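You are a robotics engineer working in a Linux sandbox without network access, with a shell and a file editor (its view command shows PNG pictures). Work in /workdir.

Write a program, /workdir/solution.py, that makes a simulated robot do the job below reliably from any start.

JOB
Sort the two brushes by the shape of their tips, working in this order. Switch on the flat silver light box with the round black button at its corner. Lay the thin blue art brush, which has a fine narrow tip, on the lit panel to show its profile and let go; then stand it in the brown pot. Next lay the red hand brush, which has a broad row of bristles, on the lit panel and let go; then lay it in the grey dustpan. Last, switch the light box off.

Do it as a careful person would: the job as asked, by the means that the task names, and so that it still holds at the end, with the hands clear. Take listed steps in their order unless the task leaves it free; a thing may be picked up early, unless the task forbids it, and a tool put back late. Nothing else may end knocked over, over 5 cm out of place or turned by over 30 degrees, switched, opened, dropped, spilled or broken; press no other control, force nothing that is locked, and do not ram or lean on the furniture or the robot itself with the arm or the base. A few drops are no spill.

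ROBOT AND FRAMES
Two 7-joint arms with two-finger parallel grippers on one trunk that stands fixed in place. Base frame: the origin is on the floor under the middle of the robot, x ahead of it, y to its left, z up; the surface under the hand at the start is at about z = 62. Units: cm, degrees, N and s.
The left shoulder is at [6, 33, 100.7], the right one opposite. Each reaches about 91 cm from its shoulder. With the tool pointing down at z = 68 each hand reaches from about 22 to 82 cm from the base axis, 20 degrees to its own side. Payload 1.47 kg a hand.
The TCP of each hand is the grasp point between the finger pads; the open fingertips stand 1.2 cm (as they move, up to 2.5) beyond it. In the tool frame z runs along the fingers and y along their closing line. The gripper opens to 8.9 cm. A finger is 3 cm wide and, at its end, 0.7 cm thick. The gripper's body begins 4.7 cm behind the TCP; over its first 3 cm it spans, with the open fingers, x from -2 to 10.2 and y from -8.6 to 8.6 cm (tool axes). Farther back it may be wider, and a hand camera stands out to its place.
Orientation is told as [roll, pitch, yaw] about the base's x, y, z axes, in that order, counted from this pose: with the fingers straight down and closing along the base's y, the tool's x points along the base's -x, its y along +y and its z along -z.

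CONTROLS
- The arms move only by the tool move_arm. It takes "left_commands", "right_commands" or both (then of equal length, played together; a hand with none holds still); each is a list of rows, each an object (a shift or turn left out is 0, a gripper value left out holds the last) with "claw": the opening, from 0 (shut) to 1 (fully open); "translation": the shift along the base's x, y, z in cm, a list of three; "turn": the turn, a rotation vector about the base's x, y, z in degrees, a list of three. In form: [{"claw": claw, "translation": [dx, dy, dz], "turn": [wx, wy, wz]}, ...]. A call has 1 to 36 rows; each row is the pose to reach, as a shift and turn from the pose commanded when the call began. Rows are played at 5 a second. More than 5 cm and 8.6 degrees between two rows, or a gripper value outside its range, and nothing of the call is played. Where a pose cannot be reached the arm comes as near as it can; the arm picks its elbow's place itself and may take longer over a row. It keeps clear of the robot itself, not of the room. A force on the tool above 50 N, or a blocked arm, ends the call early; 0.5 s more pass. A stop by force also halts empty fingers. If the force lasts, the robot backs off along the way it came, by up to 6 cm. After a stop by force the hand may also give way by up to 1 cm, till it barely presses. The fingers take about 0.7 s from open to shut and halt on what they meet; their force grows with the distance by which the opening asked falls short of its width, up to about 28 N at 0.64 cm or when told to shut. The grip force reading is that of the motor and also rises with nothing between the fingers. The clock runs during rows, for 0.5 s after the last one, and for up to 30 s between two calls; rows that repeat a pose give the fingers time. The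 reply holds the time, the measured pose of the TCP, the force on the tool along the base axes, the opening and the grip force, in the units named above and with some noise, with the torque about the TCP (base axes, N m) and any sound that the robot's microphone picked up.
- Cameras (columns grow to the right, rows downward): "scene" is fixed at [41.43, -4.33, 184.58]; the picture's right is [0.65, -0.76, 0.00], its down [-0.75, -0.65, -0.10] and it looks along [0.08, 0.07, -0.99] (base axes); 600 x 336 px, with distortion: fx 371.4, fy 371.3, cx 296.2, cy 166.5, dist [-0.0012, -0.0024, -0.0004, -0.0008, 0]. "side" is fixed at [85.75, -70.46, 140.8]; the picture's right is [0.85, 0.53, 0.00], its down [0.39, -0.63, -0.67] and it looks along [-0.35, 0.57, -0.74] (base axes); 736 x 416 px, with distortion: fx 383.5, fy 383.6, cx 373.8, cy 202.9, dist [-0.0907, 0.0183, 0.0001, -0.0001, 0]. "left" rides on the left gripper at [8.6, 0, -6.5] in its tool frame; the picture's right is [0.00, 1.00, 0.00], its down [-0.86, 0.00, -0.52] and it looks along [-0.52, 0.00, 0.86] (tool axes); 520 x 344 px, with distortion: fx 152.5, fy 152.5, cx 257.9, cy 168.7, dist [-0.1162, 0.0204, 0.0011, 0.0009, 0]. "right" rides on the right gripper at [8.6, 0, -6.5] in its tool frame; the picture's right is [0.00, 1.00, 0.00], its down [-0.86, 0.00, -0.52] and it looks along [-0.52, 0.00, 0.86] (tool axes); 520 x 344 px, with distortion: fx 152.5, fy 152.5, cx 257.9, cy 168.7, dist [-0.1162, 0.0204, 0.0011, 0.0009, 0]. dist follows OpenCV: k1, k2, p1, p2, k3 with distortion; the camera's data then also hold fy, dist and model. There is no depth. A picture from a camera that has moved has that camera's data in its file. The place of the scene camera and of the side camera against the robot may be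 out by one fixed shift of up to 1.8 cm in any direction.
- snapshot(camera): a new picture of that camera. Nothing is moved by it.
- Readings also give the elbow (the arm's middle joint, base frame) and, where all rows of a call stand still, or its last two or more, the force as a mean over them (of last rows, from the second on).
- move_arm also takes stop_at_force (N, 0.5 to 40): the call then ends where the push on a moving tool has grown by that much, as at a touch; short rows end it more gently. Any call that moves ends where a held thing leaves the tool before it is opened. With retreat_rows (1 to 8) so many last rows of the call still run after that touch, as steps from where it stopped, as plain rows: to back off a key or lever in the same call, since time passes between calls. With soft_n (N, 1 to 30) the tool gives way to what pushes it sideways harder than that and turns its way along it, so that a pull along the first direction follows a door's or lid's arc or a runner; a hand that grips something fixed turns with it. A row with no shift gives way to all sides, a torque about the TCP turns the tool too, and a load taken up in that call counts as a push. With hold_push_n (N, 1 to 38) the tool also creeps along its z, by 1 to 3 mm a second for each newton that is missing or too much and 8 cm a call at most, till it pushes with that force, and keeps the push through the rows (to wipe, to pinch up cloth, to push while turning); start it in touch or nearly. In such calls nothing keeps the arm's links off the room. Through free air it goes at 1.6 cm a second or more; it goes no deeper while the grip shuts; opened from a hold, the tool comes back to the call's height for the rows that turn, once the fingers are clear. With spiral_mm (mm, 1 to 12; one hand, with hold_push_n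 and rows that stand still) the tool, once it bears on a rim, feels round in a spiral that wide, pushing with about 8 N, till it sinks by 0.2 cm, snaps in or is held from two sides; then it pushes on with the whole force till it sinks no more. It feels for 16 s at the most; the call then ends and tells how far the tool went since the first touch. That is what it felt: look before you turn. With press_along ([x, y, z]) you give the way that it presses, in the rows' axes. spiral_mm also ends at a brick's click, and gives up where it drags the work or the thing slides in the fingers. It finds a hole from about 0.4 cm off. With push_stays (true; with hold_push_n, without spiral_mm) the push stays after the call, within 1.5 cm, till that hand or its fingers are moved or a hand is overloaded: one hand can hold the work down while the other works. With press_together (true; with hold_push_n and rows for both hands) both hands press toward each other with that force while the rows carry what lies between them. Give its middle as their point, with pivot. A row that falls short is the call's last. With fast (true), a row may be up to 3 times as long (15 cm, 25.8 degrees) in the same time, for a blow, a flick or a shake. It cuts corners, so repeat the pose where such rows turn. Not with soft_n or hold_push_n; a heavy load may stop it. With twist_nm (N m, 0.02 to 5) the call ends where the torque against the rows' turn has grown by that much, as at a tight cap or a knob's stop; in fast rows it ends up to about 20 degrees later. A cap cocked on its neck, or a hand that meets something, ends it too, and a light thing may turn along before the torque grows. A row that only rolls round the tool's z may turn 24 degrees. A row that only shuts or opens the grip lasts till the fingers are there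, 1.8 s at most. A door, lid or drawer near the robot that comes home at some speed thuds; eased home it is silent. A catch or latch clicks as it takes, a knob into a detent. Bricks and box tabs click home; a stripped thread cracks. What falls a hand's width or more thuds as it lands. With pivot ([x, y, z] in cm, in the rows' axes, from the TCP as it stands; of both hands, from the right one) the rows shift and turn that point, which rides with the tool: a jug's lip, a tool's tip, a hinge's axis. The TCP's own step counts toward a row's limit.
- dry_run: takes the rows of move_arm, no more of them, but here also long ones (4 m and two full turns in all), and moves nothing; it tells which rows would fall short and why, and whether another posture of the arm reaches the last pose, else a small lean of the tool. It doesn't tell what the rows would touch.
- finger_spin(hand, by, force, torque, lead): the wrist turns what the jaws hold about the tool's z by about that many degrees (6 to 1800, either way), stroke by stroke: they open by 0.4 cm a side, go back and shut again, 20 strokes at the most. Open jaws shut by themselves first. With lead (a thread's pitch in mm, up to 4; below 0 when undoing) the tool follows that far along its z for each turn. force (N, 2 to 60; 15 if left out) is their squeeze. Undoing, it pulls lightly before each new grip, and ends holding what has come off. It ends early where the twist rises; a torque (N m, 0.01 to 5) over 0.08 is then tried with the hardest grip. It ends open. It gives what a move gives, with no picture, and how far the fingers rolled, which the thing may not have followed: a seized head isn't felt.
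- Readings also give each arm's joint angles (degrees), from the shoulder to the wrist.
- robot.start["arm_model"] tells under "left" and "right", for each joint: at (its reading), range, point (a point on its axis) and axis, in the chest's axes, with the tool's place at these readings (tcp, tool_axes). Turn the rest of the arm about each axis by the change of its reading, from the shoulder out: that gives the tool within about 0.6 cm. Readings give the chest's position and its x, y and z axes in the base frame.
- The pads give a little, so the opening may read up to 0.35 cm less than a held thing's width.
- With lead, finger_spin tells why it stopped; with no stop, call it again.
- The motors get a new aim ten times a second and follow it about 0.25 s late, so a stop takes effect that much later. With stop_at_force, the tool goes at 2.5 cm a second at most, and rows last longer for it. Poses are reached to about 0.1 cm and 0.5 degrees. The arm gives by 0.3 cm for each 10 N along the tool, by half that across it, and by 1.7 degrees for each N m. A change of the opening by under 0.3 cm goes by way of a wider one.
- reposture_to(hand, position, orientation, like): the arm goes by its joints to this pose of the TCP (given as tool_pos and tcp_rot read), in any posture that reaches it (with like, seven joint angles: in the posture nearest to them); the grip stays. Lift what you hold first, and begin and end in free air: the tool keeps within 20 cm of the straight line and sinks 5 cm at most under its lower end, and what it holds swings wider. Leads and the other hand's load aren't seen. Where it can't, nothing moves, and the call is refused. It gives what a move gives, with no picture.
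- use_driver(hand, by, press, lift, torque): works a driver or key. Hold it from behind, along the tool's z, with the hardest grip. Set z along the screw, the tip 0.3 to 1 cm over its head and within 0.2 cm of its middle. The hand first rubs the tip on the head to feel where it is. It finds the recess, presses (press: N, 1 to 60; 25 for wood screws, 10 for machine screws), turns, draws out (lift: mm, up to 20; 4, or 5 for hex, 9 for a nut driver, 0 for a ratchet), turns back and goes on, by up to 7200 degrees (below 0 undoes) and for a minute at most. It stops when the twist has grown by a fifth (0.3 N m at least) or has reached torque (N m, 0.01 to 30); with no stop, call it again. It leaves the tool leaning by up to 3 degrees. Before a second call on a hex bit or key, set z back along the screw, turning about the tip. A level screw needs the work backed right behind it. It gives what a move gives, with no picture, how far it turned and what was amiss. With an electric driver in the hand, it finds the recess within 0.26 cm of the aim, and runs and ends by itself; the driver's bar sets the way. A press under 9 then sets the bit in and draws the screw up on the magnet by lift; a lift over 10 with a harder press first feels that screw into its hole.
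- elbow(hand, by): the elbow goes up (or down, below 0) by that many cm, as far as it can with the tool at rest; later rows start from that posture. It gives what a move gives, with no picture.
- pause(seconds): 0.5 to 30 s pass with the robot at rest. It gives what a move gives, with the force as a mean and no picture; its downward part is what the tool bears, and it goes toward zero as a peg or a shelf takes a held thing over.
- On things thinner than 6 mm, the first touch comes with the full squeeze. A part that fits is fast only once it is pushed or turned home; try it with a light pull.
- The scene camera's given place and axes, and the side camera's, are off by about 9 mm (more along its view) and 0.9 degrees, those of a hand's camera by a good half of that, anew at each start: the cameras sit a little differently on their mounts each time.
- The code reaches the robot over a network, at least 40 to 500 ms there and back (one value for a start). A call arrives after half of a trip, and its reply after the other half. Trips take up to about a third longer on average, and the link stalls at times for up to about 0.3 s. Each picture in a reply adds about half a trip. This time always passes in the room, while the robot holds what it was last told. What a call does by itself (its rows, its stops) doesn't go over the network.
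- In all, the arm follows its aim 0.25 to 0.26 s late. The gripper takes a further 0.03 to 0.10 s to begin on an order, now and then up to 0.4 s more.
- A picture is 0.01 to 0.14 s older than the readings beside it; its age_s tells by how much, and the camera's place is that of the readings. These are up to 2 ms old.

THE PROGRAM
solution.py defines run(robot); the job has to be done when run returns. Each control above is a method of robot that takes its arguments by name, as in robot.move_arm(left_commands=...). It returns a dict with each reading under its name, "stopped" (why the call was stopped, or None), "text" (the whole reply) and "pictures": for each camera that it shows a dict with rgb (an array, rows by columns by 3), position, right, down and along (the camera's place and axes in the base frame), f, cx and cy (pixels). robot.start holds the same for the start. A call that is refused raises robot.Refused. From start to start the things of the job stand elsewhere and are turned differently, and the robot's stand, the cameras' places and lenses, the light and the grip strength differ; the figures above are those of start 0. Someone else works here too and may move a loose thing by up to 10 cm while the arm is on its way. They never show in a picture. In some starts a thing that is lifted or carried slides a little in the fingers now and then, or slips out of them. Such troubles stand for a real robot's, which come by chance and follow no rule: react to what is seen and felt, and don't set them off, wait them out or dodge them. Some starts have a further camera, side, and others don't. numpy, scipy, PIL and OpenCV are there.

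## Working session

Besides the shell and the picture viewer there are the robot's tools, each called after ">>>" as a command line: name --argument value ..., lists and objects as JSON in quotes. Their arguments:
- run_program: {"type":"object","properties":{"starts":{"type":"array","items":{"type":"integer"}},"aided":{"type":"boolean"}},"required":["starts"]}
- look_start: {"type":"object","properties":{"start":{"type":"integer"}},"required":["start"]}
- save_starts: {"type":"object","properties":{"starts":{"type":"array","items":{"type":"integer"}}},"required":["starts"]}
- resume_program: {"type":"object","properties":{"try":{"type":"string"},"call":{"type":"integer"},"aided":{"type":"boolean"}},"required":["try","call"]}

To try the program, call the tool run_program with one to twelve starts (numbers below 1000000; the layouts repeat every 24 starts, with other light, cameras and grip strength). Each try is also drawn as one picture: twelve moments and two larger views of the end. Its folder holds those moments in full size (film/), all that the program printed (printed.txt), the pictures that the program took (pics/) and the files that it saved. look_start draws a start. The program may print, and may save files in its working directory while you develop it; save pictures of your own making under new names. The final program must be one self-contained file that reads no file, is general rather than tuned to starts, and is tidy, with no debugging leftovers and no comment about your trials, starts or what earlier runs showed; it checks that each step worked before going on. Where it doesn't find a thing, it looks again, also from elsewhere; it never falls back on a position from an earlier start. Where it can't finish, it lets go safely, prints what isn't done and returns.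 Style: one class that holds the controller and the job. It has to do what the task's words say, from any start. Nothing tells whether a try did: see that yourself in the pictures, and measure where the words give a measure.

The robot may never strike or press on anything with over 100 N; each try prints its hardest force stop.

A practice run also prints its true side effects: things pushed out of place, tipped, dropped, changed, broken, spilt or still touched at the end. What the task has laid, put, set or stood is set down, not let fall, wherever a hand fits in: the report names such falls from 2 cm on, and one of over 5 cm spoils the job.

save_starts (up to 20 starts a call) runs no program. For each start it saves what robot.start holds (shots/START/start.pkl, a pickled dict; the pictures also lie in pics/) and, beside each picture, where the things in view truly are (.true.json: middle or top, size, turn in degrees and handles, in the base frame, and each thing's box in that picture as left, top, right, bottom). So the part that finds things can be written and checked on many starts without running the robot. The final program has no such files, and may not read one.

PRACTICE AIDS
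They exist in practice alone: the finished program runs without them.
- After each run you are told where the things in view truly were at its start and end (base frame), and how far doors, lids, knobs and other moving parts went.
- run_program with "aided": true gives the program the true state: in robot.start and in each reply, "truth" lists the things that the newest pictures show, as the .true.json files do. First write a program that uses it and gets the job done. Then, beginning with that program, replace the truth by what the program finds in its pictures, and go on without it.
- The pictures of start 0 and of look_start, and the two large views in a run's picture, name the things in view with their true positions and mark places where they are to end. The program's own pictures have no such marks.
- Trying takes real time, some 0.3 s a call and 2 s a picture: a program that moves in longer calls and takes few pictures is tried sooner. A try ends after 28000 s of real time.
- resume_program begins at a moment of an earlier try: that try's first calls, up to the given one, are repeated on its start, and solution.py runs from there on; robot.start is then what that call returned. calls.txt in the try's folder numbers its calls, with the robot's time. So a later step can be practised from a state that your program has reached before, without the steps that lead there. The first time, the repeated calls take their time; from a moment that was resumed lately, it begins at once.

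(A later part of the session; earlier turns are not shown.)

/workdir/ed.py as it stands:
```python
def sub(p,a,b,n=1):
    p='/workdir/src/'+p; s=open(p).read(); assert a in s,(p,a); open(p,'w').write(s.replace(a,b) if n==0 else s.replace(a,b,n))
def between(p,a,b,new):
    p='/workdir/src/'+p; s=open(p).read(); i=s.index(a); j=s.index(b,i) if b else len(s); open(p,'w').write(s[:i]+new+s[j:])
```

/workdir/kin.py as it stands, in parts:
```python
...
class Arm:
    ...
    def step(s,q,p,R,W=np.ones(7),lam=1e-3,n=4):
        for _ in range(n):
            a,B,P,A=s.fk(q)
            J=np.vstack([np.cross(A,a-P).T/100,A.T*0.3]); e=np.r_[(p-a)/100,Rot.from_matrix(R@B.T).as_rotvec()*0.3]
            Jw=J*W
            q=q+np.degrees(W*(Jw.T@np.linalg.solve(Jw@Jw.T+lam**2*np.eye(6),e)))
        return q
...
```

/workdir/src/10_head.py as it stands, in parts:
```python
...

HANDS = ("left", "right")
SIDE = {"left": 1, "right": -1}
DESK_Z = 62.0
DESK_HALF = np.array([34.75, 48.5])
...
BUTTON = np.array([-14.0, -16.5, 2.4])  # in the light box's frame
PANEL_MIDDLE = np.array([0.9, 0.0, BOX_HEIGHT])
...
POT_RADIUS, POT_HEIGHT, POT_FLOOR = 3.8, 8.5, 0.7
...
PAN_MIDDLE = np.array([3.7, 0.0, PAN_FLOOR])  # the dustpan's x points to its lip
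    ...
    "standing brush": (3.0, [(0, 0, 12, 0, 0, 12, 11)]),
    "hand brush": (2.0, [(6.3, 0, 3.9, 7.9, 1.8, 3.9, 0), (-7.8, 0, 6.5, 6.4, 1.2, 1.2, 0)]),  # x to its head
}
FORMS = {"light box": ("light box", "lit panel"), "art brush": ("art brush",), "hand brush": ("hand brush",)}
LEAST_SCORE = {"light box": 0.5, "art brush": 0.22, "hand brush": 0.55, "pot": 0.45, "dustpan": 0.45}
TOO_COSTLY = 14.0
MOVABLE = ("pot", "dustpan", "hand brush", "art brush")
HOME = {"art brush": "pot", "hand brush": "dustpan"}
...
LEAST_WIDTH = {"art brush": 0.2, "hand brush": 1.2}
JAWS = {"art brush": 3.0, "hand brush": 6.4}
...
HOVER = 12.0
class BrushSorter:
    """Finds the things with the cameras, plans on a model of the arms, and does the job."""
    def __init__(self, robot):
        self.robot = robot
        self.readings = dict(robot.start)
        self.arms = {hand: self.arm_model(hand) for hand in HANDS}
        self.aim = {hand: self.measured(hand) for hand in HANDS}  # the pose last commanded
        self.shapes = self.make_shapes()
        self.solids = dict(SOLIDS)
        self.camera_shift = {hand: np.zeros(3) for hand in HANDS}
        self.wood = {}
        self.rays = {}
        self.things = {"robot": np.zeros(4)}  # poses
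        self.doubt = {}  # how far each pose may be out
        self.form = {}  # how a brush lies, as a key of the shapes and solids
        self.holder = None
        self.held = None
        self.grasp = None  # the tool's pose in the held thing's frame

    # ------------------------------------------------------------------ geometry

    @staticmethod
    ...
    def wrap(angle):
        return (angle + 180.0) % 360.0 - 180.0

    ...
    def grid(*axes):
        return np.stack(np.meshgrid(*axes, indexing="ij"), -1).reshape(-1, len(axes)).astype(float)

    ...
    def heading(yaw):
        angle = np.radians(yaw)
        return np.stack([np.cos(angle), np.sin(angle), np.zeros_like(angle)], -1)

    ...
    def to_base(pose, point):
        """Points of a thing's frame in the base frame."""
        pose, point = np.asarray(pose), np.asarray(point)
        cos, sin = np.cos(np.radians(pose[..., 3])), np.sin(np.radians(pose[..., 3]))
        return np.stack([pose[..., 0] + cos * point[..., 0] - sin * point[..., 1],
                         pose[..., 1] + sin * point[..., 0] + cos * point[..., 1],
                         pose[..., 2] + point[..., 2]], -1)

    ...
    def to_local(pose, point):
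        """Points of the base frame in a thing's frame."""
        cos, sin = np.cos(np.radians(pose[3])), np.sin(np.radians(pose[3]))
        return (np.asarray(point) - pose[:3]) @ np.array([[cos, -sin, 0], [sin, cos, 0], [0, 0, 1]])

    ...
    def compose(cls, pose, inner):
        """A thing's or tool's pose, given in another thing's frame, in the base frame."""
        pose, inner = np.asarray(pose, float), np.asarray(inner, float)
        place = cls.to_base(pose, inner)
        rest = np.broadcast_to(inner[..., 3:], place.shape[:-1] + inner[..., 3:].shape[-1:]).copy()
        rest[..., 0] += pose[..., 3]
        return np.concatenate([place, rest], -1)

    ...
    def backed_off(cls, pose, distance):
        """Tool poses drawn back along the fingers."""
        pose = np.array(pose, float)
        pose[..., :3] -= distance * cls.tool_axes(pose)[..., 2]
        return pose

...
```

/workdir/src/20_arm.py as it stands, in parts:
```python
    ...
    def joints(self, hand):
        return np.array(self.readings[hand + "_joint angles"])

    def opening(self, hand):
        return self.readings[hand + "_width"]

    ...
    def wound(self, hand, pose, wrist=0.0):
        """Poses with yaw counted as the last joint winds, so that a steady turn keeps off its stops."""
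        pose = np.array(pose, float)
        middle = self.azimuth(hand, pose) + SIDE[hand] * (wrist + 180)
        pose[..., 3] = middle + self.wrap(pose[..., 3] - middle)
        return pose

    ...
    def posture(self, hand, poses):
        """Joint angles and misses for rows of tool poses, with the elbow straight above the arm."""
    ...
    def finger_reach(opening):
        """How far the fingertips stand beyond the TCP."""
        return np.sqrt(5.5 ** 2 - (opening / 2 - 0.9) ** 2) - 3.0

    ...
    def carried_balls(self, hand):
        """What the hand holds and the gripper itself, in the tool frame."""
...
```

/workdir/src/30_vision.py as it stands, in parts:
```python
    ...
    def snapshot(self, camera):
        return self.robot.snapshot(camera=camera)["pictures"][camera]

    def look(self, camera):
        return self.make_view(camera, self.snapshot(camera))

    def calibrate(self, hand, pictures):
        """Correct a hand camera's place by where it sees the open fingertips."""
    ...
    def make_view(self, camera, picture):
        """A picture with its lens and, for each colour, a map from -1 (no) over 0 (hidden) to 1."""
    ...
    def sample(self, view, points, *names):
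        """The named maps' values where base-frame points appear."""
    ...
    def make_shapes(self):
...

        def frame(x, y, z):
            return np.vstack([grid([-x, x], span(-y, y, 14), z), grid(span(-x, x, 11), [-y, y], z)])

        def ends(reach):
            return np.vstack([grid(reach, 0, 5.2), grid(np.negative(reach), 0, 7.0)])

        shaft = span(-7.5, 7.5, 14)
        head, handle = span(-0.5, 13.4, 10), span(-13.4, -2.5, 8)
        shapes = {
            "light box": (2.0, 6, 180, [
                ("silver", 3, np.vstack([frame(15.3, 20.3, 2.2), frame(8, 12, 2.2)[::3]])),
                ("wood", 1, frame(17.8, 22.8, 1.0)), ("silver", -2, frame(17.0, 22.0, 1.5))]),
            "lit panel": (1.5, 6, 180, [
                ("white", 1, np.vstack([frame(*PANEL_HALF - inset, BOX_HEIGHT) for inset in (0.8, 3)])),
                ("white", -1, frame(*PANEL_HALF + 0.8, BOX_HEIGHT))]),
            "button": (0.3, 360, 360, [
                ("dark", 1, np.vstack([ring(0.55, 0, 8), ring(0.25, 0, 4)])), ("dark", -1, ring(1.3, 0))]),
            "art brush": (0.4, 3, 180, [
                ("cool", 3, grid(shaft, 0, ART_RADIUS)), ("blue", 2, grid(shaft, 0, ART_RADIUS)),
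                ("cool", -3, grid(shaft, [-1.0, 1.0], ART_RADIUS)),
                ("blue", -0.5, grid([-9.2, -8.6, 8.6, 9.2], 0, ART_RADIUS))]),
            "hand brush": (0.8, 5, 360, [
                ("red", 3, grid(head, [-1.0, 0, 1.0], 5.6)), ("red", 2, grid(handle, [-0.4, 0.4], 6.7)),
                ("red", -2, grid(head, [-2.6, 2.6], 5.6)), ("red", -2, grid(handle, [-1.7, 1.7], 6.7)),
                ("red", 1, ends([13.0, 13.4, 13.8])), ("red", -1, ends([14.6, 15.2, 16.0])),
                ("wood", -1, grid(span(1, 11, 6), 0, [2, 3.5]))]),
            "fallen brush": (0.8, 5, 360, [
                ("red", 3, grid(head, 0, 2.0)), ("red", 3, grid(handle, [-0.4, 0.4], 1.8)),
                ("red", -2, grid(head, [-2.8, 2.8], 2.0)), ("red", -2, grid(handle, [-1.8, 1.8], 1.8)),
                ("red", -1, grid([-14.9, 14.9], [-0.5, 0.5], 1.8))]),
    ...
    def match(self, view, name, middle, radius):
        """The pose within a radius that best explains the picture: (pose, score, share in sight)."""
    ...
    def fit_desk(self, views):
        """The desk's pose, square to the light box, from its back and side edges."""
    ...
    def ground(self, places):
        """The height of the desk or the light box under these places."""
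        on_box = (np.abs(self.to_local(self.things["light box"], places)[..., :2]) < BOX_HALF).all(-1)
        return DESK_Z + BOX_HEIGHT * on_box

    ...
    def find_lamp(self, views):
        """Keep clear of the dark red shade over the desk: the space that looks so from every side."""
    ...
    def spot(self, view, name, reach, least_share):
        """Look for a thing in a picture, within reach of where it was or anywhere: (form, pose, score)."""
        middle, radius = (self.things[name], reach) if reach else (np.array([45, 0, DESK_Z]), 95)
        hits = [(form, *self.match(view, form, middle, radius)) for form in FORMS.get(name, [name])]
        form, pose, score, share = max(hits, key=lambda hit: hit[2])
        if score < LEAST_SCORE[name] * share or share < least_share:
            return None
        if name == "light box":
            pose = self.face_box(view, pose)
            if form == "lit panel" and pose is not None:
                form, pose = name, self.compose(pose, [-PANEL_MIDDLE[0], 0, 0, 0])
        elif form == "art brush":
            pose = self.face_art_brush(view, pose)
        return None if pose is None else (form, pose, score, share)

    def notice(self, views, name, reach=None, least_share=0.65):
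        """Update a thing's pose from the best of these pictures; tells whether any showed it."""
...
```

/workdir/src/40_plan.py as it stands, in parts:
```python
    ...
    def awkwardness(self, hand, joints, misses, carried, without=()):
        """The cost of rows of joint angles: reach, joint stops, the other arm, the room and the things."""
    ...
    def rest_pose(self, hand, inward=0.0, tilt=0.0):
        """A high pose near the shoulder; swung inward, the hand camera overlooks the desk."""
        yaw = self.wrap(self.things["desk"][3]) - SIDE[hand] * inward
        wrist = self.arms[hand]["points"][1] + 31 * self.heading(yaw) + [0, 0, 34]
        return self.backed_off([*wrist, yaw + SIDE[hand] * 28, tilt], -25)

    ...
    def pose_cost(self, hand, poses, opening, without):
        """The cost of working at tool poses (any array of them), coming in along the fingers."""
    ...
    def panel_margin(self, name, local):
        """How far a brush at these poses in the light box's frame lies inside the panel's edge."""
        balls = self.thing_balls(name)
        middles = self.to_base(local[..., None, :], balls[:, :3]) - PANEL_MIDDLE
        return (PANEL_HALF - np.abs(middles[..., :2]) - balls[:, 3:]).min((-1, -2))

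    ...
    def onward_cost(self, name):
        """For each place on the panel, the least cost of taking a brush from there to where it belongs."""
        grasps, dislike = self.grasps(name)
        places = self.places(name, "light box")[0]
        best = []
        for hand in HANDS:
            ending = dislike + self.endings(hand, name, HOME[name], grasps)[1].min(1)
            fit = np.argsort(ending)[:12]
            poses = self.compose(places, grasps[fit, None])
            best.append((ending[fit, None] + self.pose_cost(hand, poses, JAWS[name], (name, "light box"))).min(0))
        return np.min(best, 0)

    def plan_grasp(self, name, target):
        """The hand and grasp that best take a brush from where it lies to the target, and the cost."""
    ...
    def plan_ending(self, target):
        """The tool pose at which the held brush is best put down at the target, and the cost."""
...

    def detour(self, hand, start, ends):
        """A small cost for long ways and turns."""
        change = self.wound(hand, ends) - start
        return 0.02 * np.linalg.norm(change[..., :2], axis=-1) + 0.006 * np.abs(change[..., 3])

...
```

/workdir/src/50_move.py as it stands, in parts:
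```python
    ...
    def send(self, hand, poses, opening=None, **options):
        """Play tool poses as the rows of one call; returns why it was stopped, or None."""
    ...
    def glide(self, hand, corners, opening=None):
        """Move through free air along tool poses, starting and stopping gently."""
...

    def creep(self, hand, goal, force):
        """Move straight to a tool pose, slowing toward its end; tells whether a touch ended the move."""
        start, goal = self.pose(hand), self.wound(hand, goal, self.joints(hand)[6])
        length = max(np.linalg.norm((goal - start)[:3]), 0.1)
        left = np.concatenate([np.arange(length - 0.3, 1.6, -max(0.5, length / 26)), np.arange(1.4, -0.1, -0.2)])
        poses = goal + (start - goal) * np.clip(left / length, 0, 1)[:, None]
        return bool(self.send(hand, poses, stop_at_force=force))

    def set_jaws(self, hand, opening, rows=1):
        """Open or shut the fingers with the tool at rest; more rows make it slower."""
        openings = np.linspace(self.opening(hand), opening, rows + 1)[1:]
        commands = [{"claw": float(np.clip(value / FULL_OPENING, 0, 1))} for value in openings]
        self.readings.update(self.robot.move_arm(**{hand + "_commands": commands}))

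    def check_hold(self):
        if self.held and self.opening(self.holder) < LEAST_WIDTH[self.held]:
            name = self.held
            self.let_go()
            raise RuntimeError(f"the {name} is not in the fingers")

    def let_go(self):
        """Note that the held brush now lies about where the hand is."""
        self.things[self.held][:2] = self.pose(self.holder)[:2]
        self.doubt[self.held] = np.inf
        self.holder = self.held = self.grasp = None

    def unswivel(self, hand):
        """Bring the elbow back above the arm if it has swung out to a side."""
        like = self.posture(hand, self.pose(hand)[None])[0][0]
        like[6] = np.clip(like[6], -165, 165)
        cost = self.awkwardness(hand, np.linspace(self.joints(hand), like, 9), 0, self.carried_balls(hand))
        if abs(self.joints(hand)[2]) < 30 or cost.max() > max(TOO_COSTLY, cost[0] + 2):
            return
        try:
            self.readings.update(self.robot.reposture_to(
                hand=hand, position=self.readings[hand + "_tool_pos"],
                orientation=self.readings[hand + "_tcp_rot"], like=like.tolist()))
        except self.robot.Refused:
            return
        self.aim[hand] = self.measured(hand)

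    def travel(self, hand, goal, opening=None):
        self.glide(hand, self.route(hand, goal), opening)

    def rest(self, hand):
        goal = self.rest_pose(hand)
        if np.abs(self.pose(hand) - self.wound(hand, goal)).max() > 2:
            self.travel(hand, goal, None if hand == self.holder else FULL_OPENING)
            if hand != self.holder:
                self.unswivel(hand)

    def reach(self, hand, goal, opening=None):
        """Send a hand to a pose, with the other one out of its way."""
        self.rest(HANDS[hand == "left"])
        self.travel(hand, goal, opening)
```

```bash
cd /workdir && cp -r src /tmp/src_bak && cat > /tmp/e.py <<'E'
import sys; sys.path.insert(0,'/workdir')
from ed import *
sub('10_head.py','''    "hand brush": (2.0, [(6.3, 0, 3.9, 7.9, 1.8, 3.9, 0), (-7.8, 0, 6.5, 6.4, 1.2, 1.2, 0)]),  # x to its head
}
FORMS = {"light box": ("light box", "lit panel"), "art brush": ("art brush",), "hand brush": ("hand brush",)}
''','''    "hand brush": (2.0, [(6.3, 0, 3.9, 7.9, 1.8, 3.9, 0), (-7.8, 0, 6.5, 6.4, 1.2, 1.2, 0)]),  # x to its head
    "fallen brush": (2.0, [(6.3, 0, 1.8, 7.9, 6.0, 1.8, 0), (-7.8, 0, 1.8, 6.4, 1.2, 1.2, 0)]),  # on its side
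}
FORMS = {"light box": ("light box", "lit panel"), "art brush": ("art brush", "standing brush"),
         "hand brush": ("hand brush",)}
''')
sub('10_head.py','''HANDS = ("left", "right")
''','''HANDS = ("left", "right")
CAMERAS = ("scene", *HANDS)
''')
sub('10_head.py','''        self.grasp = None  # the tool's pose in the held thing's frame
''','''        self.grasp = None  # the tool's pose in the held thing's frame
        self.way_back = {}  # for a hand that is down at its work, the clear pose that it came from
        self.dimmest = np.inf  # the least glow that the panel has shown
''')
sub('30_vision.py','''        head, handle = span(-0.5, 13.4, 10), span(-13.4, -2.5, 8)
''','''        head, handle = span(-0.5, 13.4, 10), span(-13.4, -2.5, 8)
        leaning = span([3.0, 0, 8.8], [6.6, 0, 13.6], 8)  # the shaft above the pot's rim
        beside = np.vstack([leaning + step for step in ([0, 1, 0], [0, -1, 0], [0.8, 0, -0.6], [-0.8, 0, 0.6])])
''')
sub('30_vision.py','''            "hand brush": (0.8, 5, 360, [''','''            "standing brush": (0.5, 5, 360, [("blue", 1, leaning), ("blue", -0.5, beside)]),
            "hand brush": (0.8, 5, 360, [''')
sub('30_vision.py','''        hits = [(form, *self.match(view, form, middle, radius)) for form in FORMS.get(name, [name])]
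''','''        hits = [(form, *self.match(view, form, middle, radius)) for form in FORMS.get(name, [name])
                if form != "standing brush"]
''')
between('50_move.py','    def creep(','    def set_jaws(','''    def creep(self, hand, goal, force):
        """Move straight to a tool pose, slowing toward its end; tells whether a touch ended the move."""
        start, goal = self.pose(hand), self.wound(hand, goal, self.joints(hand)[6])
        self.way_back.setdefault(hand, start)
        length = max(np.linalg.norm((goal - start)[:3]), 0.1)
        left = np.concatenate([np.arange(length - 0.3, 1.6, -max(0.5, length / 26)), np.arange(1.4, -0.1, -0.2)])
        poses = goal + (start - goal) * (left[left < length] / length)[:, None]
        return bool(self.send(hand, poses, stop_at_force=force))

    def withdraw(self, hand, goal=None):
        """Take a hand straight up from its work, the way it came or to a given pose."""
        came_from = self.way_back.pop(hand, None)
        goal = came_from if goal is None else goal
        if goal is not None:
            self.glide(hand, [self.wound(hand, goal, self.joints(hand)[6])])

''')
between('50_move.py','    def check_hold(','    def unswivel(','''    def check_hold(self):
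        if self.held and self.opening(self.holder) < LEAST_WIDTH[self.held]:
            name = self.let_go()
            self.doubt[name] = np.inf
            raise RuntimeError(f"the {name} is not in the fingers")

    def let_go(self):
        """Note that the held brush now lies where the hand had it; returns its name."""
        name, tool = self.held, self.pose(self.holder)
        pose = np.array([0, 0, 0, tool[3] - self.grasp[3]])
        pose[:3] = tool[:3] - self.to_base(pose, self.grasp[:3])
        pose[2] = self.ground(pose[:3])
        self.things[name], self.doubt[name] = pose, 3.0
        self.holder = self.held = self.grasp = None
        return name

''')
sub('40_plan.py','''    def detour(self''','''    def easiest(self, hand, poses):
        """Of some tool poses in free air, the one that suits the arm best, and its cost."""
        cost = self.awkwardness(hand, *self.posture(hand, poses), self.carried_balls(hand))
        cost += self.detour(hand, self.pose(hand), poses)
        return cost.min(), poses[cost.argmin()]

    def detour(self''')
sub('40_plan.py','''        return np.min(best, 0)''','''        return np.minimum(np.min(best, 0), TOO_COSTLY)''')
open('/workdir/src/60_job.py','w').write('''    # ------------------------------------------------------------------ looking about

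    def survey(self):
        """Find the light box, the desk, the lamp and the things to sort."""
        for turn in (0, 40, -80):
            for hand in HANDS if turn else ():
                self.glide(hand, [self.wound(hand, self.pose(hand) + [0, 0, 0, turn, 0], self.joints(hand)[6])])
            pictures = {camera: self.snapshot(camera) for camera in CAMERAS}
            for hand in HANDS:
                self.calibrate(hand, [pictures[hand]])
            views = [self.make_view(camera, pictures[camera]) for camera in CAMERAS]
            if self.notice(views, "light box"):
                break
        else:
            raise RuntimeError("the light box was not found")
        self.things["desk"] = self.fit_desk(views)
        for name in MOVABLE:
            self.notice(views, name)
        for inward in (30, 10):
            for hand in HANDS:
                self.unswivel(hand)
                self.travel(hand, self.rest_pose(hand, inward, 28))
            views = [self.look(camera) for camera in CAMERAS]
            if self.find_lamp(views):
                break
        for name in MOVABLE:
            self.notice(views, name, least_share=0.9)

    def overlook(self, place):
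        """Pictures of a place on the desk from a free hand above it or, with no place, of the whole desk."""
        if place is None:
            for hand in HANDS:
                self.rest(hand)
            return [self.look(camera) for camera in CAMERAS]
        yaws, heights = self.grid(np.arange(0, 360, 30), [18, 26]).T
        poses = np.column_stack([place[:2] - 4 * self.heading(yaws)[:, :2], DESK_Z + heights, yaws, 0 * yaws])
        cost, pose, hand = min([(*self.easiest(hand, poses), hand) for hand in HANDS if hand != self.holder],
                               key=lambda plan: plan[0])
        if cost > TOO_COSTLY:
            return []
        self.reach(hand, pose)
        return [self.look(hand)]

    def search(self, name):
        """Find a thing anywhere on the desk: round its last place, from above, and part by part."""
        last = [self.things[name]] if name in self.things else []
        parts = self.to_base(self.things["desk"], self.grid([-16, 12], [-30, 0, 30], 0))
        for place in [*last, None, *parts]:
            self.doubt[name] = np.inf
            if not self.notice(self.overlook(place), name):
                continue
            if self.doubt[name] < 1.2:
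                return
            self.doubt[name] = np.inf
            if self.notice(self.overlook(self.things[name]), name, 13):
                return
        raise RuntimeError(f"the {name} was not found")

    def locate(self, name):
        if self.doubt.get(name, np.inf) == np.inf:
            self.search(name)

    def close_look(self, hand, name):
        """Look from a hand at a thing and what stands round it; returns the picture."""
        view = self.look(hand)
        for other in MOVABLE:
            if other not in (name, self.held) and self.form.get(other, "standing brush") != "standing brush":
                self.notice([view], other, 12, 0.9)
        if not self.notice([view], name, 13, 0.3):
            self.doubt[name] = np.inf
            raise RuntimeError(f"the {name} is no longer where it was")
        return view

    def lit(self, view):
        """Whether the panel shines: it is then brighter, and too even to show a shadow."""
        points = PANEL_MIDDLE + self.grid(np.linspace(-10, 10, 15), np.linspace(-16, 16, 21), 0)
        level, tone, seen = self.sample(view, self.to_base(self.things["light box"], points), "level", "tone", "seen")
        seen = seen > 0.9
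        if seen.mean() < 0.1:
            raise RuntimeError("the panel is out of sight")
        low, high = np.percentile(tone[seen].mean(1), [30, 70])
        glow = (np.median(level[seen]) - 212) / 12 - (high - low - 0.016) / 0.008
        self.dimmest = min(self.dimmest, glow)
        return glow > (self.dimmest + 5) / 2

    # ------------------------------------------------------------------ the job

    def switch(self, on):
        """Press the button with shut fingers, and see that the panel is as wanted."""
        def presses():
            button = self.to_base(self.things["light box"], BUTTON)
            return self.backed_off(self.grid(*button, np.arange(0, 360, 15), 0), self.finger_reach(0))

        self.locate("light box")
        plans = []
        for hand in HANDS:
            cost = self.pose_cost(hand, presses(), 0, ["light box"]) + self.detour(hand, self.pose(hand), presses())
            cost += 0.01 * np.abs(self.wrap(presses()[:, 3] - self.things["light box"][3] - 40))
            plans.append((cost.min(), hand, cost.argmin()))
        _, hand, best = min(plans)
        self.reach(hand, self.backed_off(presses()[best], HOVER + 6), 0)
        view = self.close_look(hand, "light box")
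        if self.lit(view) == on:
            return
        button, score, _ = self.match(view, "button", self.to_base(self.things["light box"], BUTTON), 2.0)
        if score < 0.35:
            self.doubt["light box"] = np.inf
            raise RuntimeError("the button was not found")
        press = presses()[best]
        press[:2] = button[:2]
        self.glide(hand, [self.wound(hand, self.backed_off(press, 3), self.joints(hand)[6])])
        self.creep(hand, self.backed_off(press, -0.7), 5.0)
        self.withdraw(hand, self.backed_off(press, HOVER + 6))
        if self.lit(self.look(hand)) != on:
            raise RuntimeError("the light box did not switch")

    def pick(self, name, target):
        """Take a brush in a way that suits the target."""
        self.locate(name)
        if target != "light box" and self.plan_grasp(name, target)[0] > TOO_COSTLY:
            self.lay(name, "light box")
        for _ in range(4):
            cost, hand, grasp = self.plan_grasp(name, target)
            if cost > 2 * TOO_COSTLY:
                self.doubt[name] = np.inf
                raise RuntimeError(f"no way to take the {name}")
            planned = self.compose(self.things[name], grasp)
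            self.reach(hand, self.backed_off(planned, HOVER), JAWS[name])
            self.close_look(hand, name)
            pose = self.compose(self.things[name], grasp)
            if np.linalg.norm((pose - planned)[:3]) < 1.5 and abs(self.wrap(pose[3] - planned[3])) < 8:
                break
        else:
            raise RuntimeError(f"the {name} was not seen to lie still")
        pose = self.wound(hand, pose, self.joints(hand)[6])
        self.glide(hand, [self.backed_off(pose, HOVER - 3)])
        self.creep(hand, pose - [0, 0, 0.3 * (name == "art brush"), 0, 0], 2.5)
        if self.pose(hand)[2] > pose[2] + 0.6:
            raise RuntimeError(f"the fingers met something above the {name}")
        self.look(hand)
        self.set_jaws(hand, 0, 2)
        self.holder, self.held, self.grasp = hand, name, grasp
        self.check_hold()
        self.withdraw(hand, self.pose(hand) + [0, 0, 4, 0, 0])

    def bring(self, name, target):
        """Carry a brush to just above the target; returns the tool pose at which to set it down."""
        self.locate(target)
        if not self.held:
            self.pick(name, target)
        hand = self.holder
        for _ in range(4):
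            cost, pose = self.plan_ending(target)
            if cost > 2 * TOO_COSTLY:
                raise RuntimeError(f"no way to bring the {name} to the {target}")
            planned = self.things[target].copy()
            outlook = hover = pose + [0, 0, POT_HEIGHT + 3 if target == "pot" else 10, 0, 0]
            if target == "pot":  # from straight above, it is out of the camera's sight
                outlook = self.easiest(hand, np.array([
                    hover - [*back * self.heading(pose[3]), 0, less] for back, less in ((12, 0), (7, 15), (2, 30))]))[1]
            self.reach(hand, outlook)
            self.close_look(hand, target)
            shift = np.append(self.things[target][:2] - planned[:2], [0, 0, 0])
            if np.linalg.norm(shift) < 1.5 and abs(self.wrap(self.things[target][3] - planned[3])) < 5:
                self.glide(hand, [self.wound(hand, hover + shift - [0, 0, 1, 0, 0], self.joints(hand)[6])])
                return pose + shift
        raise RuntimeError(f"the {target} was not seen to stand still")

    def set_down(self, pose, leeway):
        """Lower the held brush until it is borne; tells whether that was no more than the leeway too high."""
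        hand = self.holder
        if not self.creep(hand, pose - [0, 0, 0.6, 0, 0], 2.0):
            self.creep(hand, pose - [0, 0, 1.8, 0, 0], 2.0)
        elif self.pose(hand)[2] > pose[2] + 0.8:
            self.creep(hand, pose, 4.0)  # levels a brush that hangs askew
        return self.pose(hand)[2] < pose[2] + leeway

    def release(self):
        hand = self.holder
        self.set_jaws(hand, JAWS[self.let_go()], 3)
        self.withdraw(hand, self.backed_off(self.pose(hand), HOVER))

    def lay(self, name, target):
        """Lay a brush on the panel or in the dustpan, let go, and see that it lies there."""
        pose = self.bring(name, target)
        hand = self.holder
        if not self.set_down(pose, 2.0) and target != "light box":
            self.start_afresh(target)
        self.release()
        self.close_look(hand, name)
        local = np.append(self.to_local(self.things[target], self.things[name][:3]),
                          self.things[name][3] - self.things[target][3])
        if target == "light box":
            inside = self.panel_margin(name, local) > -0.5
        else:
            inside = np.linalg.norm((local[:3] - PAN_MIDDLE)[:2]) < 8.5
        if not inside:
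            raise RuntimeError(f"the {name} does not lie well within the {target}")

    def stand(self, name, target):
        """Stand the art brush in the pot, tip up, let go, and see that it stands there."""
        pose = self.bring(name, target)
        hand = self.holder
        if not self.set_down(pose, 5.0):
            self.start_afresh(target)
        self.look(hand)
        self.release()
        self.look(hand)
        self.things[name], self.form[name] = self.things[target].copy(), "standing brush"

    def start_afresh(self, target):
        """After a bad fit at the target, lay the brush back on the panel so as to take it anew."""
        name = self.held
        self.withdraw(self.holder)
        self.lay(name, "light box")
        self.doubt[target] = np.inf
        raise RuntimeError(f"the {name} did not go into the {target}")

    def empty_hands(self):
        """Put a brush that is still held down on the panel."""
        if self.held:
            self.lay(self.held, "light box")

    def persist(self, step, *arguments):
        """Try a step several times, from clear poses; tells whether it came off."""
        for _ in range(6):
            try:
                for hand in HANDS:
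                    self.withdraw(hand)
                step(*arguments)
                return True
            except (RuntimeError, self.robot.Refused) as trouble:
                print("Setback:", trouble)
        return False

    def run(self):
        steps = [("find the things", self.survey),
                 ("switch the light box on", self.switch, True),
                 ("lay the art brush on the lit panel", self.lay, "art brush", "light box"),
                 ("stand the art brush in the pot", self.stand, "art brush", "pot"),
                 ("lay the hand brush on the lit panel", self.lay, "hand brush", "light box"),
                 ("lay the hand brush in the dustpan", self.lay, "hand brush", "dustpan"),
                 ("switch the light box off", self.switch, False)]
        while steps and self.persist(*steps[0][1:]):
            steps.pop(0)
        if "desk" in self.things:
            self.persist(self.empty_hands)
            if len(steps) > 1 and self.dimmest < np.inf and self.persist(*steps[-1][1:]):
                steps.pop()
            for hand in HANDS:
                self.persist(self.rest, hand)
        print("Not done: " + "; ".join(step[0] for step in steps) if steps else "The job is done.")


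def run(robot):
    BrushSorter(robot).run()
''')
E
python3 /tmp/e.py && ./build.sh
```

```text
1245 solution.py
```

>>> run_program --starts '[4,5,6,7,8,9,10,11,12,13,14,16]' --aided true

```text
start 4: the program ran to its end; ended at 362 s after 199 calls; force stops 0; side effects: hand brush is still touched; picture: runs/014_start4/film.png
truly, at the start (base frame, cm): art brush middle [47.8, 23.1, 62.5], turned -43.0 degrees; light box top top [77.9, 5.0, 64.2], turned -90.0 degrees; brush water pot middle [53.7, 37.9, 66.2], turned -107.0 degrees; hand brush middle [51.0, -1.9, 65.9], turned -90.0 degrees; dustpan middle [57.0, -34.6, 65.2], turned 16.0 degrees
truly, at the end (base frame, cm): art brush middle [53.1, 41.6, 71.8], turned 98.0 degrees; light box top top [77.9, 5.0, 64.2], turned -90.0 degrees; brush water pot middle [53.7, 37.9, 66.2], turned -107.0 degrees; hand brush middle [34.1, 31.4, 106.7], turned 28.0 degrees; dustpan middle [57.0, -34.6, 65.2], turned 16.0 degrees; fixative sprayer trigger middle [19.5, -70.7, 98.0], turned to -0.0 degrees (shut 0.0, open 20.0); fixative sprayer middle [21.0, -68.0, 91.2], turned 60.0 degrees
truly, parts that move: top plan chest drawer slides from 0 (shut) to 613 (open) mm: 0 at the start, 0 to 0 on the way, 0 at the end; second plan chest drawer slides from 0 (shut) to 613 (open) mm: 0 at the start, 0 to 0 on the way, 0 at the end; light box power button slides from 0 (shut) to 2 (open) mm: -0 at the start, -0 to 1.2 on the way, -0 at the end; third plan chest drawer slides from 0 (shut) to 613 (open) mm: 0 at the start, 0 to 0 on the way, 0 at the end; fixative sprayer trigger turns from 0 (shut) to 20 (open) degrees: -0 at the start, -0 to -0 on the way, -0 at the end; desk lamp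 switch slides from 0 (shut) to 2 (open) mm: -0 at the start, -0 to -0 on the way, -0 at the end

start 5: the program ran to its end; ended at 200 s after 85 calls; force stops 0; side effects: none; picture: runs/014_start5/film.png
truly, at the start (base frame, cm): light box power button middle [58.0, -6.5, 64.2], slid to -0.0 (shut 0.0, open 0.2); art brush middle [39.4, 19.4, 62.5], turned -84.0 degrees; light box top top [72.9, 10.0, 64.2], turned -90.0 degrees; brush water pot middle [42.5, 41.5, 66.2], turned -96.0 degrees; hand brush middle [45.9, -12.1, 65.9], turned 112.0 degrees; dustpan middle [76.8, -31.7, 65.2], turned 174.0 degrees; light box middle [72.0, 10.0, 63.1], turned -90.0 degrees
truly, at the end (base frame, cm): light box power button middle [58.0, -6.5, 64.2], slid to -0.0 (shut 0.0, open 0.2); art brush middle [41.3, 45.0, 71.8], turned 111.0 degrees; light box top top [72.9, 10.0, 64.2], turned -90.0 degrees; brush water pot middle [42.5, 41.5, 66.2], turned -96.0 degrees; hand brush middle [69.2, -34.4, 66.3], turned 54.0 degrees; dustpan middle [76.8, -31.7, 65.2], turned 174.0 degrees; fixative sprayer middle [16.0, -63.0, 91.2], turned 60.0 degrees; cotton rag middle [38.5, -66.4, 80.3], its own corners [[26.5, -55.3, 80.3], [27.0, -76.9, 80.4], [48.9, -76.6, 80.3], [48.5, -55.1, 80.5]], 100% lying open
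truly, parts that move: light box power button slides from 0 (shut) to 2 (open) mm: -0 at the start, -0 to 1.4 on the way, -0 at the end; top plan chest drawer slides from 0 (shut) to 613 (open) mm: 0 at the start, 0 to 0 on the way, 0 at the end; second plan chest drawer slides from 0 (shut) to 613 (open) mm: 0 at the start, 0 to 0 on the way, 0 at the end; desk lamp switch slides from 0 (shut) to 2 (open) mm: -0 at the start, -0 to -0 on the way, -0 at the end

start 6: the program ran to its end; ended at 235 s after 90 calls; force stops 0; side effects: none; picture: runs/014_start6/film.png
truly, at the start (base frame, cm): light box power button middle [63.0, -16.5, 64.2], slid to -0.0 (shut 0.0, open 0.2); art brush middle [50.8, 26.9, 62.5], turned -1.0 degrees; light box top top [77.9, 0.0, 64.2], turned -90.0 degrees; brush water pot middle [56.5, 40.5, 66.2], turned -5.0 degrees; hand brush middle [54.3, 4.4, 65.9], turned -99.0 degrees; dustpan middle [60.6, -40.3, 65.2], turned 12.0 degrees; light box middle [77.0, 0.0, 63.1], turned -90.0 degrees
truly, at the end (base frame, cm): light box power button middle [63.0, -16.5, 64.2], slid to -0.0 (shut 0.0, open 0.2); art brush middle [57.7, 44.0, 71.8], turned 73.0 degrees; light box top top [77.9, 0.0, 64.2], turned -90.0 degrees; brush water pot middle [56.5, 40.5, 66.2], turned -5.0 degrees; hand brush middle [65.7, -35.4, 66.3], turned -99.0 degrees; dustpan middle [60.6, -40.3, 65.2], turned 12.0 degrees
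truly, parts that move: light box power button slides from 0 (shut) to 2 (open) mm: -0 at the start, -0 to 1.4 on the way, -0 at the end; top plan chest drawer slides from 0 (shut) to 613 (open) mm: 0 at the start, 0 to 0 on the way, 0 at the end; second plan chest drawer slides from 0 (shut) to 613 (open) mm: 0 at the start, 0 to 0 on the way, 0 at the end; third plan chest drawer slides from 0 (shut) to 613 (open) mm: 0 at the start, 0 to 0 on the way, 0 at the end; desk lamp switch slides from 0 (shut) to 2 (open) mm: -0 at the start, -0 to -0 on the way, -0 at the end; fourth plan chest drawer slides from 0 (shut) to 613 (open) mm: 0 at the start, 0 to 0 on the way, 0 at the end

start 7: the program ran to its end; ended at 215 s after 85 calls; force stops 0; side effects: none; picture: runs/014_start7/film.png
truly, at the start (base frame, cm): light box power button middle [58.0, -11.5, 64.2], slid to -0.0 (shut 0.0, open 0.2); art brush middle [44.1, 23.6, 62.5], turned 47.0 degrees; light box top top [72.9, 5.0, 64.2], turned -90.0 degrees; brush water pot middle [41.9, 38.5, 66.2], turned -84.0 degrees; hand brush middle [46.0, -1.9, 65.9], turned -90.0 degrees; dustpan middle [73.1, -35.6, 65.2], turned -2.0 degrees
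truly, at the end (base frame, cm): light box power button middle [58.0, -11.5, 64.2], slid to -0.0 (shut 0.0, open 0.2); art brush middle [41.5, 42.2, 71.8], turned 98.0 degrees; light box top top [72.9, 5.0, 64.2], turned -90.0 degrees; brush water pot middle [41.9, 38.5, 66.2], turned -84.0 degrees; hand brush middle [77.5, -31.9, 66.3], turned -113.0 degrees; dustpan middle [73.1, -35.6, 65.2], turned -2.0 degrees
truly, parts that move: light box power button slides from 0 (shut) to 2 (open) mm: -0 at the start, -0 to 1.4 on the way, -0 at the end; top plan chest drawer slides from 0 (shut) to 613 (open) mm: 0 at the start, 0 to 0 on the way, 0 at the end; second plan chest drawer slides from 0 (shut) to 613 (open) mm: 0 at the start, 0 to 0 on the way, 0 at the end; third plan chest drawer slides from 0 (shut) to 613 (open) mm: 0 at the start, 0 to 0 on the way, 0 at the end; desk lamp switch slides from 0 (shut) to 2 (open) mm: -0 at the start, -0 to -0 on the way, -0 at the end

start 8: the program ran to its end; ended at 227 s after 87 calls; force stops 0; side effects: none; picture: runs/014_start8/film.png
truly, at the start (base frame, cm): art brush middle [48.5, 20.3, 62.5], turned -52.0 degrees; light box top top [77.9, 10.0, 64.2], turned -90.0 degrees; brush water pot middle [59.4, 37.4, 66.2], turned -174.0 degrees; hand brush middle [48.1, -6.8, 65.9], turned -92.0 degrees; dustpan middle [71.5, -26.9, 65.2], turned -174.0 degrees
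truly, at the end (base frame, cm): light box power button middle [63.0, -6.5, 64.2], slid to -0.0 (shut 0.0, open 0.2); art brush middle [60.2, 41.0, 71.9], turned 80.0 degrees; light box top top [77.9, 10.0, 64.2], turned -90.0 degrees; brush water pot middle [59.4, 37.4, 66.2], turned -174.0 degrees; hand brush middle [63.1, -27.2, 66.3], turned 135.0 degrees; dustpan middle [71.5, -26.9, 65.2], turned -174.0 degrees; fixative sprayer trigger middle [19.5, -65.7, 98.0], turned to -0.0 degrees (shut 0.0, open 20.0); fixative sprayer middle [21.0, -63.0, 91.2], turned 60.0 degrees; cotton rag middle [43.5, -66.4, 80.3], its own corners [[31.5, -55.3, 80.3], [32.0, -76.9, 80.4], [53.9, -76.6, 80.3], [53.5, -55.1, 80.5]], 100% lying open
truly, parts that move: top plan chest drawer slides from 0 (shut) to 613 (open) mm: 0 at the start, 0 to 0 on the way, 0 at the end; second plan chest drawer slides from 0 (shut) to 613 (open) mm: 0 at the start, 0 to 0 on the way, 0 at the end; light box power button slides from 0 (shut) to 2 (open) mm: -0 at the start, -0 to 1.3 on the way, -0 at the end; third plan chest drawer slides from 0 (shut) to 613 (open) mm: 0 at the start, 0 to 0 on the way, 0 at the end; fixative sprayer trigger turns from 0 (shut) to 20 (open) degrees: -0 at the start, -0 to -0 on the way, -0 at the end; desk lamp switch slides from 0 (shut) to 2 (open) mm: -0 at the start, -0 to -0 on the way, -0 at the end

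start 9: the program ran to its end; ended at 228 s after 85 calls; force stops 0; side effects: none; picture: runs/014_start9/film.png
truly, at the start (base frame, cm): light box power button middle [58.0, -6.5, 64.2], slid to -0.0 (shut 0.0, open 0.2); art brush middle [37.5, 4.2, 62.5], turned 90.0 degrees; light box top top [72.9, 10.0, 64.2], turned -90.0 degrees; brush water pot middle [50.9, 49.8, 66.2], turned 131.0 degrees; hand brush middle [46.0, 3.1, 65.9], turned -90.0 degrees; dustpan middle [81.6, -30.4, 65.2], turned 162.0 degrees; paper blending stump middle [66.0, 43.0, 62.7], turned -90.0 degrees; light box middle [72.0, 10.0, 63.1], turned -90.0 degrees; desk lamp middle [80.5, 40.0, 84.8], turned -65.0 degrees; top plan chest drawer middle [65.5, 7.0, 53.2], slid to 0.0 (shut 0.0, open 61.3)
truly, at the end (base frame, cm): light box power button middle [58.0, -6.5, 64.2], slid to -0.0 (shut 0.0, open 0.2); art brush middle [51.5, 53.5, 71.8], turned 81.0 degrees; light box top top [72.9, 10.0, 64.2], turned -90.0 degrees; brush water pot middle [50.9, 49.8, 66.2], turned 131.0 degrees; hand brush middle [73.6, -28.9, 66.3], turned -146.0 degrees; dustpan middle [81.6, -30.4, 65.2], turned 162.0 degrees; fixative sprayer trigger middle [14.5, -65.7, 98.0], turned to -0.0 degrees (shut 0.0, open 20.0); fixative sprayer middle [16.0, -63.0, 91.2], turned 60.0 degrees; cotton rag middle [38.5, -66.4, 80.3], its own corners [[26.5, -55.3, 80.3], [27.0, -76.9, 80.4], [48.9, -76.6, 80.3], [48.5, -55.1, 80.5]], 100% lying open
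truly, parts that move: light box power button slides from 0 (shut) to 2 (open) mm: -0 at the start, -0 to 1.4 on the way, -0 at the end; top plan chest drawer slides from 0 (shut) to 613 (open) mm: 0 at the start, 0 to 0 on the way, 0 at the end; fixative sprayer trigger turns from 0 (shut) to 20 (open) degrees: -0 at the start, -0 to -0 on the way, -0 at the end; second plan chest drawer slides from 0 (shut) to 613 (open) mm: 0 at the start, 0 to 0 on the way, 0 at the end; third plan chest drawer slides from 0 (shut) to 613 (open) mm: 0 at the start, 0 to 0 on the way, 0 at the end; desk lamp switch slides from 0 (shut) to 2 (open) mm: -0 at the start, -0 to -0 on the way, -0 at the end

start 10: the program ran to its end; ended at 253 s after 105 calls; force stops 0; side effects: none; picture: runs/014_start10/film.png
truly, at the start (base frame, cm): art brush middle [40.6, 29.9, 62.5], turned -87.0 degrees; light box top top [72.9, 10.0, 64.2], turned -90.0 degrees; brush water pot middle [41.9, 52.7, 66.2], turned 157.0 degrees; hand brush middle [46.0, 3.1, 65.9], turned -90.0 degrees; dustpan middle [64.2, -27.0, 65.2], turned 0.0 degrees; paper blending stump middle [66.0, 43.0, 62.7], turned -90.0 degrees
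truly, at the end (base frame, cm): art brush middle [40.1, 55.9, 71.9], turned 121.0 degrees; light box top top [72.9, 10.0, 64.2], turned -90.0 degrees; brush water pot middle [41.9, 52.7, 66.2], turned 157.0 degrees; hand brush middle [51.0, 12.8, 63.8], turned -83.0 degrees; dustpan middle [64.2, -27.0, 65.2], turned 0.0 degrees; fixative sprayer trigger middle [14.5, -65.7, 98.0], turned to -0.0 degrees (shut 0.0, open 20.0); fixative sprayer middle [16.0, -63.0, 91.2], turned 60.0 degrees; cotton rag middle [38.5, -66.4, 80.3], its own corners [[26.5, -55.3, 80.3], [27.0, -76.9, 80.4], [48.9, -76.6, 80.3], [48.5, -55.1, 80.5]], 100% lying open
truly, parts that move: fixative sprayer trigger turns from 0 (shut) to 20 (open) degrees: -0 at the start, -0 to -0 on the way, -0 at the end; top plan chest drawer slides from 0 (shut) to 613 (open) mm: 0 at the start, 0 to 0 on the way, 0 at the end; second plan chest drawer slides from 0 (shut) to 613 (open) mm: 0 at the start, 0 to 0 on the way, 0 at the end; light box power button slides from 0 (shut) to 2 (open) mm: -0 at the start, -0 to 1.4 on the way, -0 at the end; third plan chest drawer slides from 0 (shut) to 613 (open) mm: 0 at the start, 0 to 0 on the way, 0 at the end; fourth plan chest drawer slides from 0 (shut) to 613 (open) mm: 0 at the start, 0 to 0 on the way, 0 at the end; desk lamp switch slides from 0 (shut) to 2 (open) mm: -0 at the start, -0 to -0 on the way, -0 at the end

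start 11: the program ran to its end; ended at 199 s after 86 calls; force stops 0; side effects: none; picture: runs/014_start11/film.png
truly, at the start (base frame, cm): light box power button middle [58.0, -6.5, 64.2], slid to -0.0 (shut 0.0, open 0.2); art brush middle [51.7, 15.5, 62.5], turned 87.0 degrees; light box top top [72.9, 10.0, 64.2], turned -90.0 degrees; brush water pot middle [41.4, 53.3, 66.2], turned -18.0 degrees; hand brush middle [46.0, 3.1, 65.9], turned -90.0 degrees; dustpan middle [61.6, -30.8, 65.2], turned -3.0 degrees
truly, at the end (base frame, cm): light box power button middle [58.0, -6.5, 64.2], slid to -0.0 (shut 0.0, open 0.2); art brush middle [39.8, 56.7, 71.9], turned 120.0 degrees; light box top top [72.9, 10.0, 64.2], turned -90.0 degrees; brush water pot middle [41.4, 53.3, 66.2], turned -18.0 degrees; hand brush middle [67.8, -27.8, 66.3], turned -113.0 degrees; dustpan middle [61.6, -30.8, 65.2], turned -3.0 degrees; fixative sprayer trigger middle [14.5, -65.7, 98.0], turned to -0.0 degrees (shut 0.0, open 20.0); fixative sprayer middle [16.0, -63.0, 91.2], turned 60.0 degrees; cotton rag middle [38.5, -66.4, 80.3], its own corners [[26.5, -55.3, 80.3], [27.0, -76.9, 80.4], [48.9, -76.6, 80.3], [48.5, -55.1, 80.5]], 100% lying open
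truly, parts that move: light box power button slides from 0 (shut) to 2 (open) mm: -0 at the start, -0 to 1.2 on the way, -0 at the end; fixative sprayer trigger turns from 0 (shut) to 20 (open) degrees: -0 at the start, -0 to -0 on the way, -0 at the end; top plan chest drawer slides from 0 (shut) to 613 (open) mm: 0 at the start, 0 to 0 on the way, 0 at the end; third plan chest drawer slides from 0 (shut) to 613 (open) mm: 0 at the start, 0 to 0 on the way, 0 at the end; desk lamp switch slides from 0 (shut) to 2 (open) mm: -0 at the start, -0 to -0 on the way, -0 at the end; fourth plan chest drawer slides from 0 (shut) to 613 (open) mm: 0 at the start, 0 to 0 on the way, 0 at the end

start 12: the program ran to its end; ended at 221 s after 86 calls; force stops 0; side effects: none; picture: runs/014_start12/film.png
truly, at the start (base frame, cm): light box power button middle [58.0, -16.5, 64.2], slid to -0.0 (shut 0.0, open 0.2); art brush middle [41.5, 6.3, 62.5], turned -93.0 degrees; light box top top [72.9, 0.0, 64.2], turned -90.0 degrees; brush water pot middle [48.2, 19.1, 66.2], turned 80.0 degrees; hand brush middle [46.0, -6.9, 65.9], turned -90.0 degrees; dustpan middle [67.2, -40.9, 65.2], turned 0.0 degrees
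truly, at the end (base frame, cm): light box power button middle [58.0, -16.5, 64.2], slid to -0.0 (shut 0.0, open 0.2); art brush middle [51.7, 20.4, 71.9], turned 19.0 degrees; light box top top [72.9, 0.0, 64.2], turned -90.0 degrees; brush water pot middle [48.2, 19.1, 66.2], turned 80.0 degrees; hand brush middle [72.3, -37.0, 66.3], turned -110.0 degrees; dustpan middle [67.2, -40.9, 65.2], turned 0.0 degrees
truly, parts that move: light box power button slides from 0 (shut) to 2 (open) mm: -0 at the start, -0 to 1.4 on the way, -0 at the end; top plan chest drawer slides from 0 (shut) to 613 (open) mm: 0 at the start, 0 to 0 on the way, 0 at the end; second plan chest drawer slides from 0 (shut) to 613 (open) mm: 0 at the start, 0 to 0 on the way, 0 at the end; third plan chest drawer slides from 0 (shut) to 613 (open) mm: 0 at the start, 0 to 0 on the way, 0 at the end; desk lamp switch slides from 0 (shut) to 2 (open) mm: -0 at the start, -0 to -0 on the way, -0 at the end

start 13: the program ran to its end; ended at 279 s after 118 calls; force stops 0; side effects: none; picture: runs/014_start13/film.png
truly, at the start (base frame, cm): light box power button middle [53.0, -11.5, 64.2], slid to -0.0 (shut 0.0, open 0.2); art brush middle [34.3, 25.5, 62.5], turned -89.0 degrees; light box top top [67.9, 5.0, 64.2], turned -90.0 degrees; brush water pot middle [47.0, 44.7, 66.2], turned 112.0 degrees; hand brush middle [45.5, -0.1, 65.9], turned -81.0 degrees; dustpan middle [53.7, -31.9, 65.2], turned 4.0 degrees; paper blending stump middle [61.0, 38.0, 62.7], turned -90.0 degrees; desk lamp middle [75.5, 35.0, 84.8], turned -65.0 degrees; light box middle [67.0, 5.0, 63.1], turned -90.0 degrees
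truly, at the end (base frame, cm): light box power button middle [53.0, -11.5, 64.2], slid to -0.0 (shut 0.0, open 0.2); art brush middle [48.3, 48.2, 71.9], turned 75.0 degrees; light box top top [67.9, 5.0, 64.2], turned -90.0 degrees; brush water pot middle [47.0, 44.7, 66.2], turned 112.0 degrees; hand brush middle [58.6, -28.0, 66.3], turned -107.0 degrees; dustpan middle [53.7, -31.9, 65.2], turned 4.0 degrees
truly, parts that move: light box power button slides from 0 (shut) to 2 (open) mm: -0 at the start, -0 to 1.5 on the way, -0 at the end; top plan chest drawer slides from 0 (shut) to 613 (open) mm: 0 at the start, 0 to 0 on the way, 0 at the end; second plan chest drawer slides from 0 (shut) to 613 (open) mm: 0 at the start, 0 to 0 on the way, 0 at the end; desk lamp switch slides from 0 (shut) to 2 (open) mm: -0 at the start, -0 to -0 on the way, -0 at the end

start 14: the program ran to its end; ended at 240 s after 91 calls; force stops 0; side effects: none; picture: runs/014_start14/film.png
truly, at the start (base frame, cm): light box power button middle [53.0, -16.5, 64.2], slid to -0.0 (shut 0.0, open 0.2); art brush middle [37.8, 21.8, 62.5], turned -135.0 degrees; light box top top [67.9, 0.0, 64.2], turned -90.0 degrees; brush water pot middle [42.2, 38.3, 66.2], turned -36.0 degrees; hand brush middle [36.2, -18.7, 65.9], turned 80.0 degrees; dustpan middle [65.1, -37.2, 65.2], turned -6.0 degrees; light box middle [67.0, 0.0, 63.1], turned -90.0 degrees; paper blending stump middle [61.0, 33.0, 62.7], turned -90.0 degrees; desk lamp middle [75.5, 30.0, 84.8], turned -65.0 degrees; top plan chest drawer middle [60.5, -3.0, 53.2], slid to 0.0 (shut 0.0, open 61.3)
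truly, at the end (base frame, cm): light box power button middle [53.0, -16.5, 64.2], slid to -0.0 (shut 0.0, open 0.2); art brush middle [41.9, 42.0, 71.8], turned 94.0 degrees; light box top top [67.9, 0.0, 64.2], turned -90.0 degrees; brush water pot middle [42.2, 38.3, 66.2], turned -36.0 degrees; hand brush middle [71.6, -41.2, 66.3], turned 114.0 degrees; dustpan middle [65.1, -37.2, 65.2], turned -6.0 degrees
truly, parts that move: light box power button slides from 0 (shut) to 2 (open) mm: -0 at the start, -0 to 1.4 on the way, -0 at the end; top plan chest drawer slides from 0 (shut) to 613 (open) mm: 0 at the start, 0 to 0 on the way, 0 at the end; second plan chest drawer slides from 0 (shut) to 613 (open) mm: 0 at the start, 0 to 0 on the way, 0 at the end; third plan chest drawer slides from 0 (shut) to 613 (open) mm: 0 at the start, 0 to 0 on the way, 0 at the end; desk lamp switch slides from 0 (shut) to 2 (open) mm: -0 at the start, -0 to -0 on the way, -0 at the end

start 16: the program ran to its end; ended at 235 s after 90 calls; force stops 0; side effects: none; picture: runs/014_start16/film.png
truly, at the start (base frame, cm): light box power button middle [53.0, -16.5, 64.2], slid to -0.0 (shut 0.0, open 0.2); art brush middle [35.8, 24.6, 62.5], turned -121.0 degrees; light box top top [67.9, 0.0, 64.2], turned -90.0 degrees; brush water pot middle [48.4, 38.0, 66.2], turned 19.0 degrees; hand brush middle [37.7, -4.0, 65.9], turned -99.0 degrees; dustpan middle [59.2, -37.0, 65.2], turned 0.0 degrees; paper blending stump middle [61.0, 33.0, 62.7], turned -90.0 degrees; desk lamp middle [75.5, 30.0, 84.8], turned -65.0 degrees; light box middle [67.0, 0.0, 63.1], turned -90.0 degrees; desk lamp switch middle [84.0, 28.8, 64.2], slid to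 -0.0 (shut 0.0, open 0.2)
truly, at the end (base frame, cm): light box power button middle [53.0, -16.5, 64.2], slid to -0.0 (shut 0.0, open 0.2); art brush middle [49.7, 41.5, 71.8], turned 72.0 degrees; light box top top [67.9, 0.0, 64.2], turned -90.0 degrees; brush water pot middle [48.4, 38.0, 66.2], turned 19.0 degrees; hand brush middle [64.4, -33.8, 66.3], turned -110.0 degrees; dustpan middle [59.2, -37.0, 65.2], turned 0.0 degrees
truly, parts that move: light box power button slides from 0 (shut) to 2 (open) mm: -0 at the start, -0 to 1.4 on the way, -0 at the end; desk lamp switch slides from 0 (shut) to 2 (open) mm: -0 at the start, -0 to -0 on the way, -0 at the end; top plan chest drawer slides from 0 (shut) to 613 (open) mm: 0 at the start, 0 to 0 on the way, 0 at the end
```

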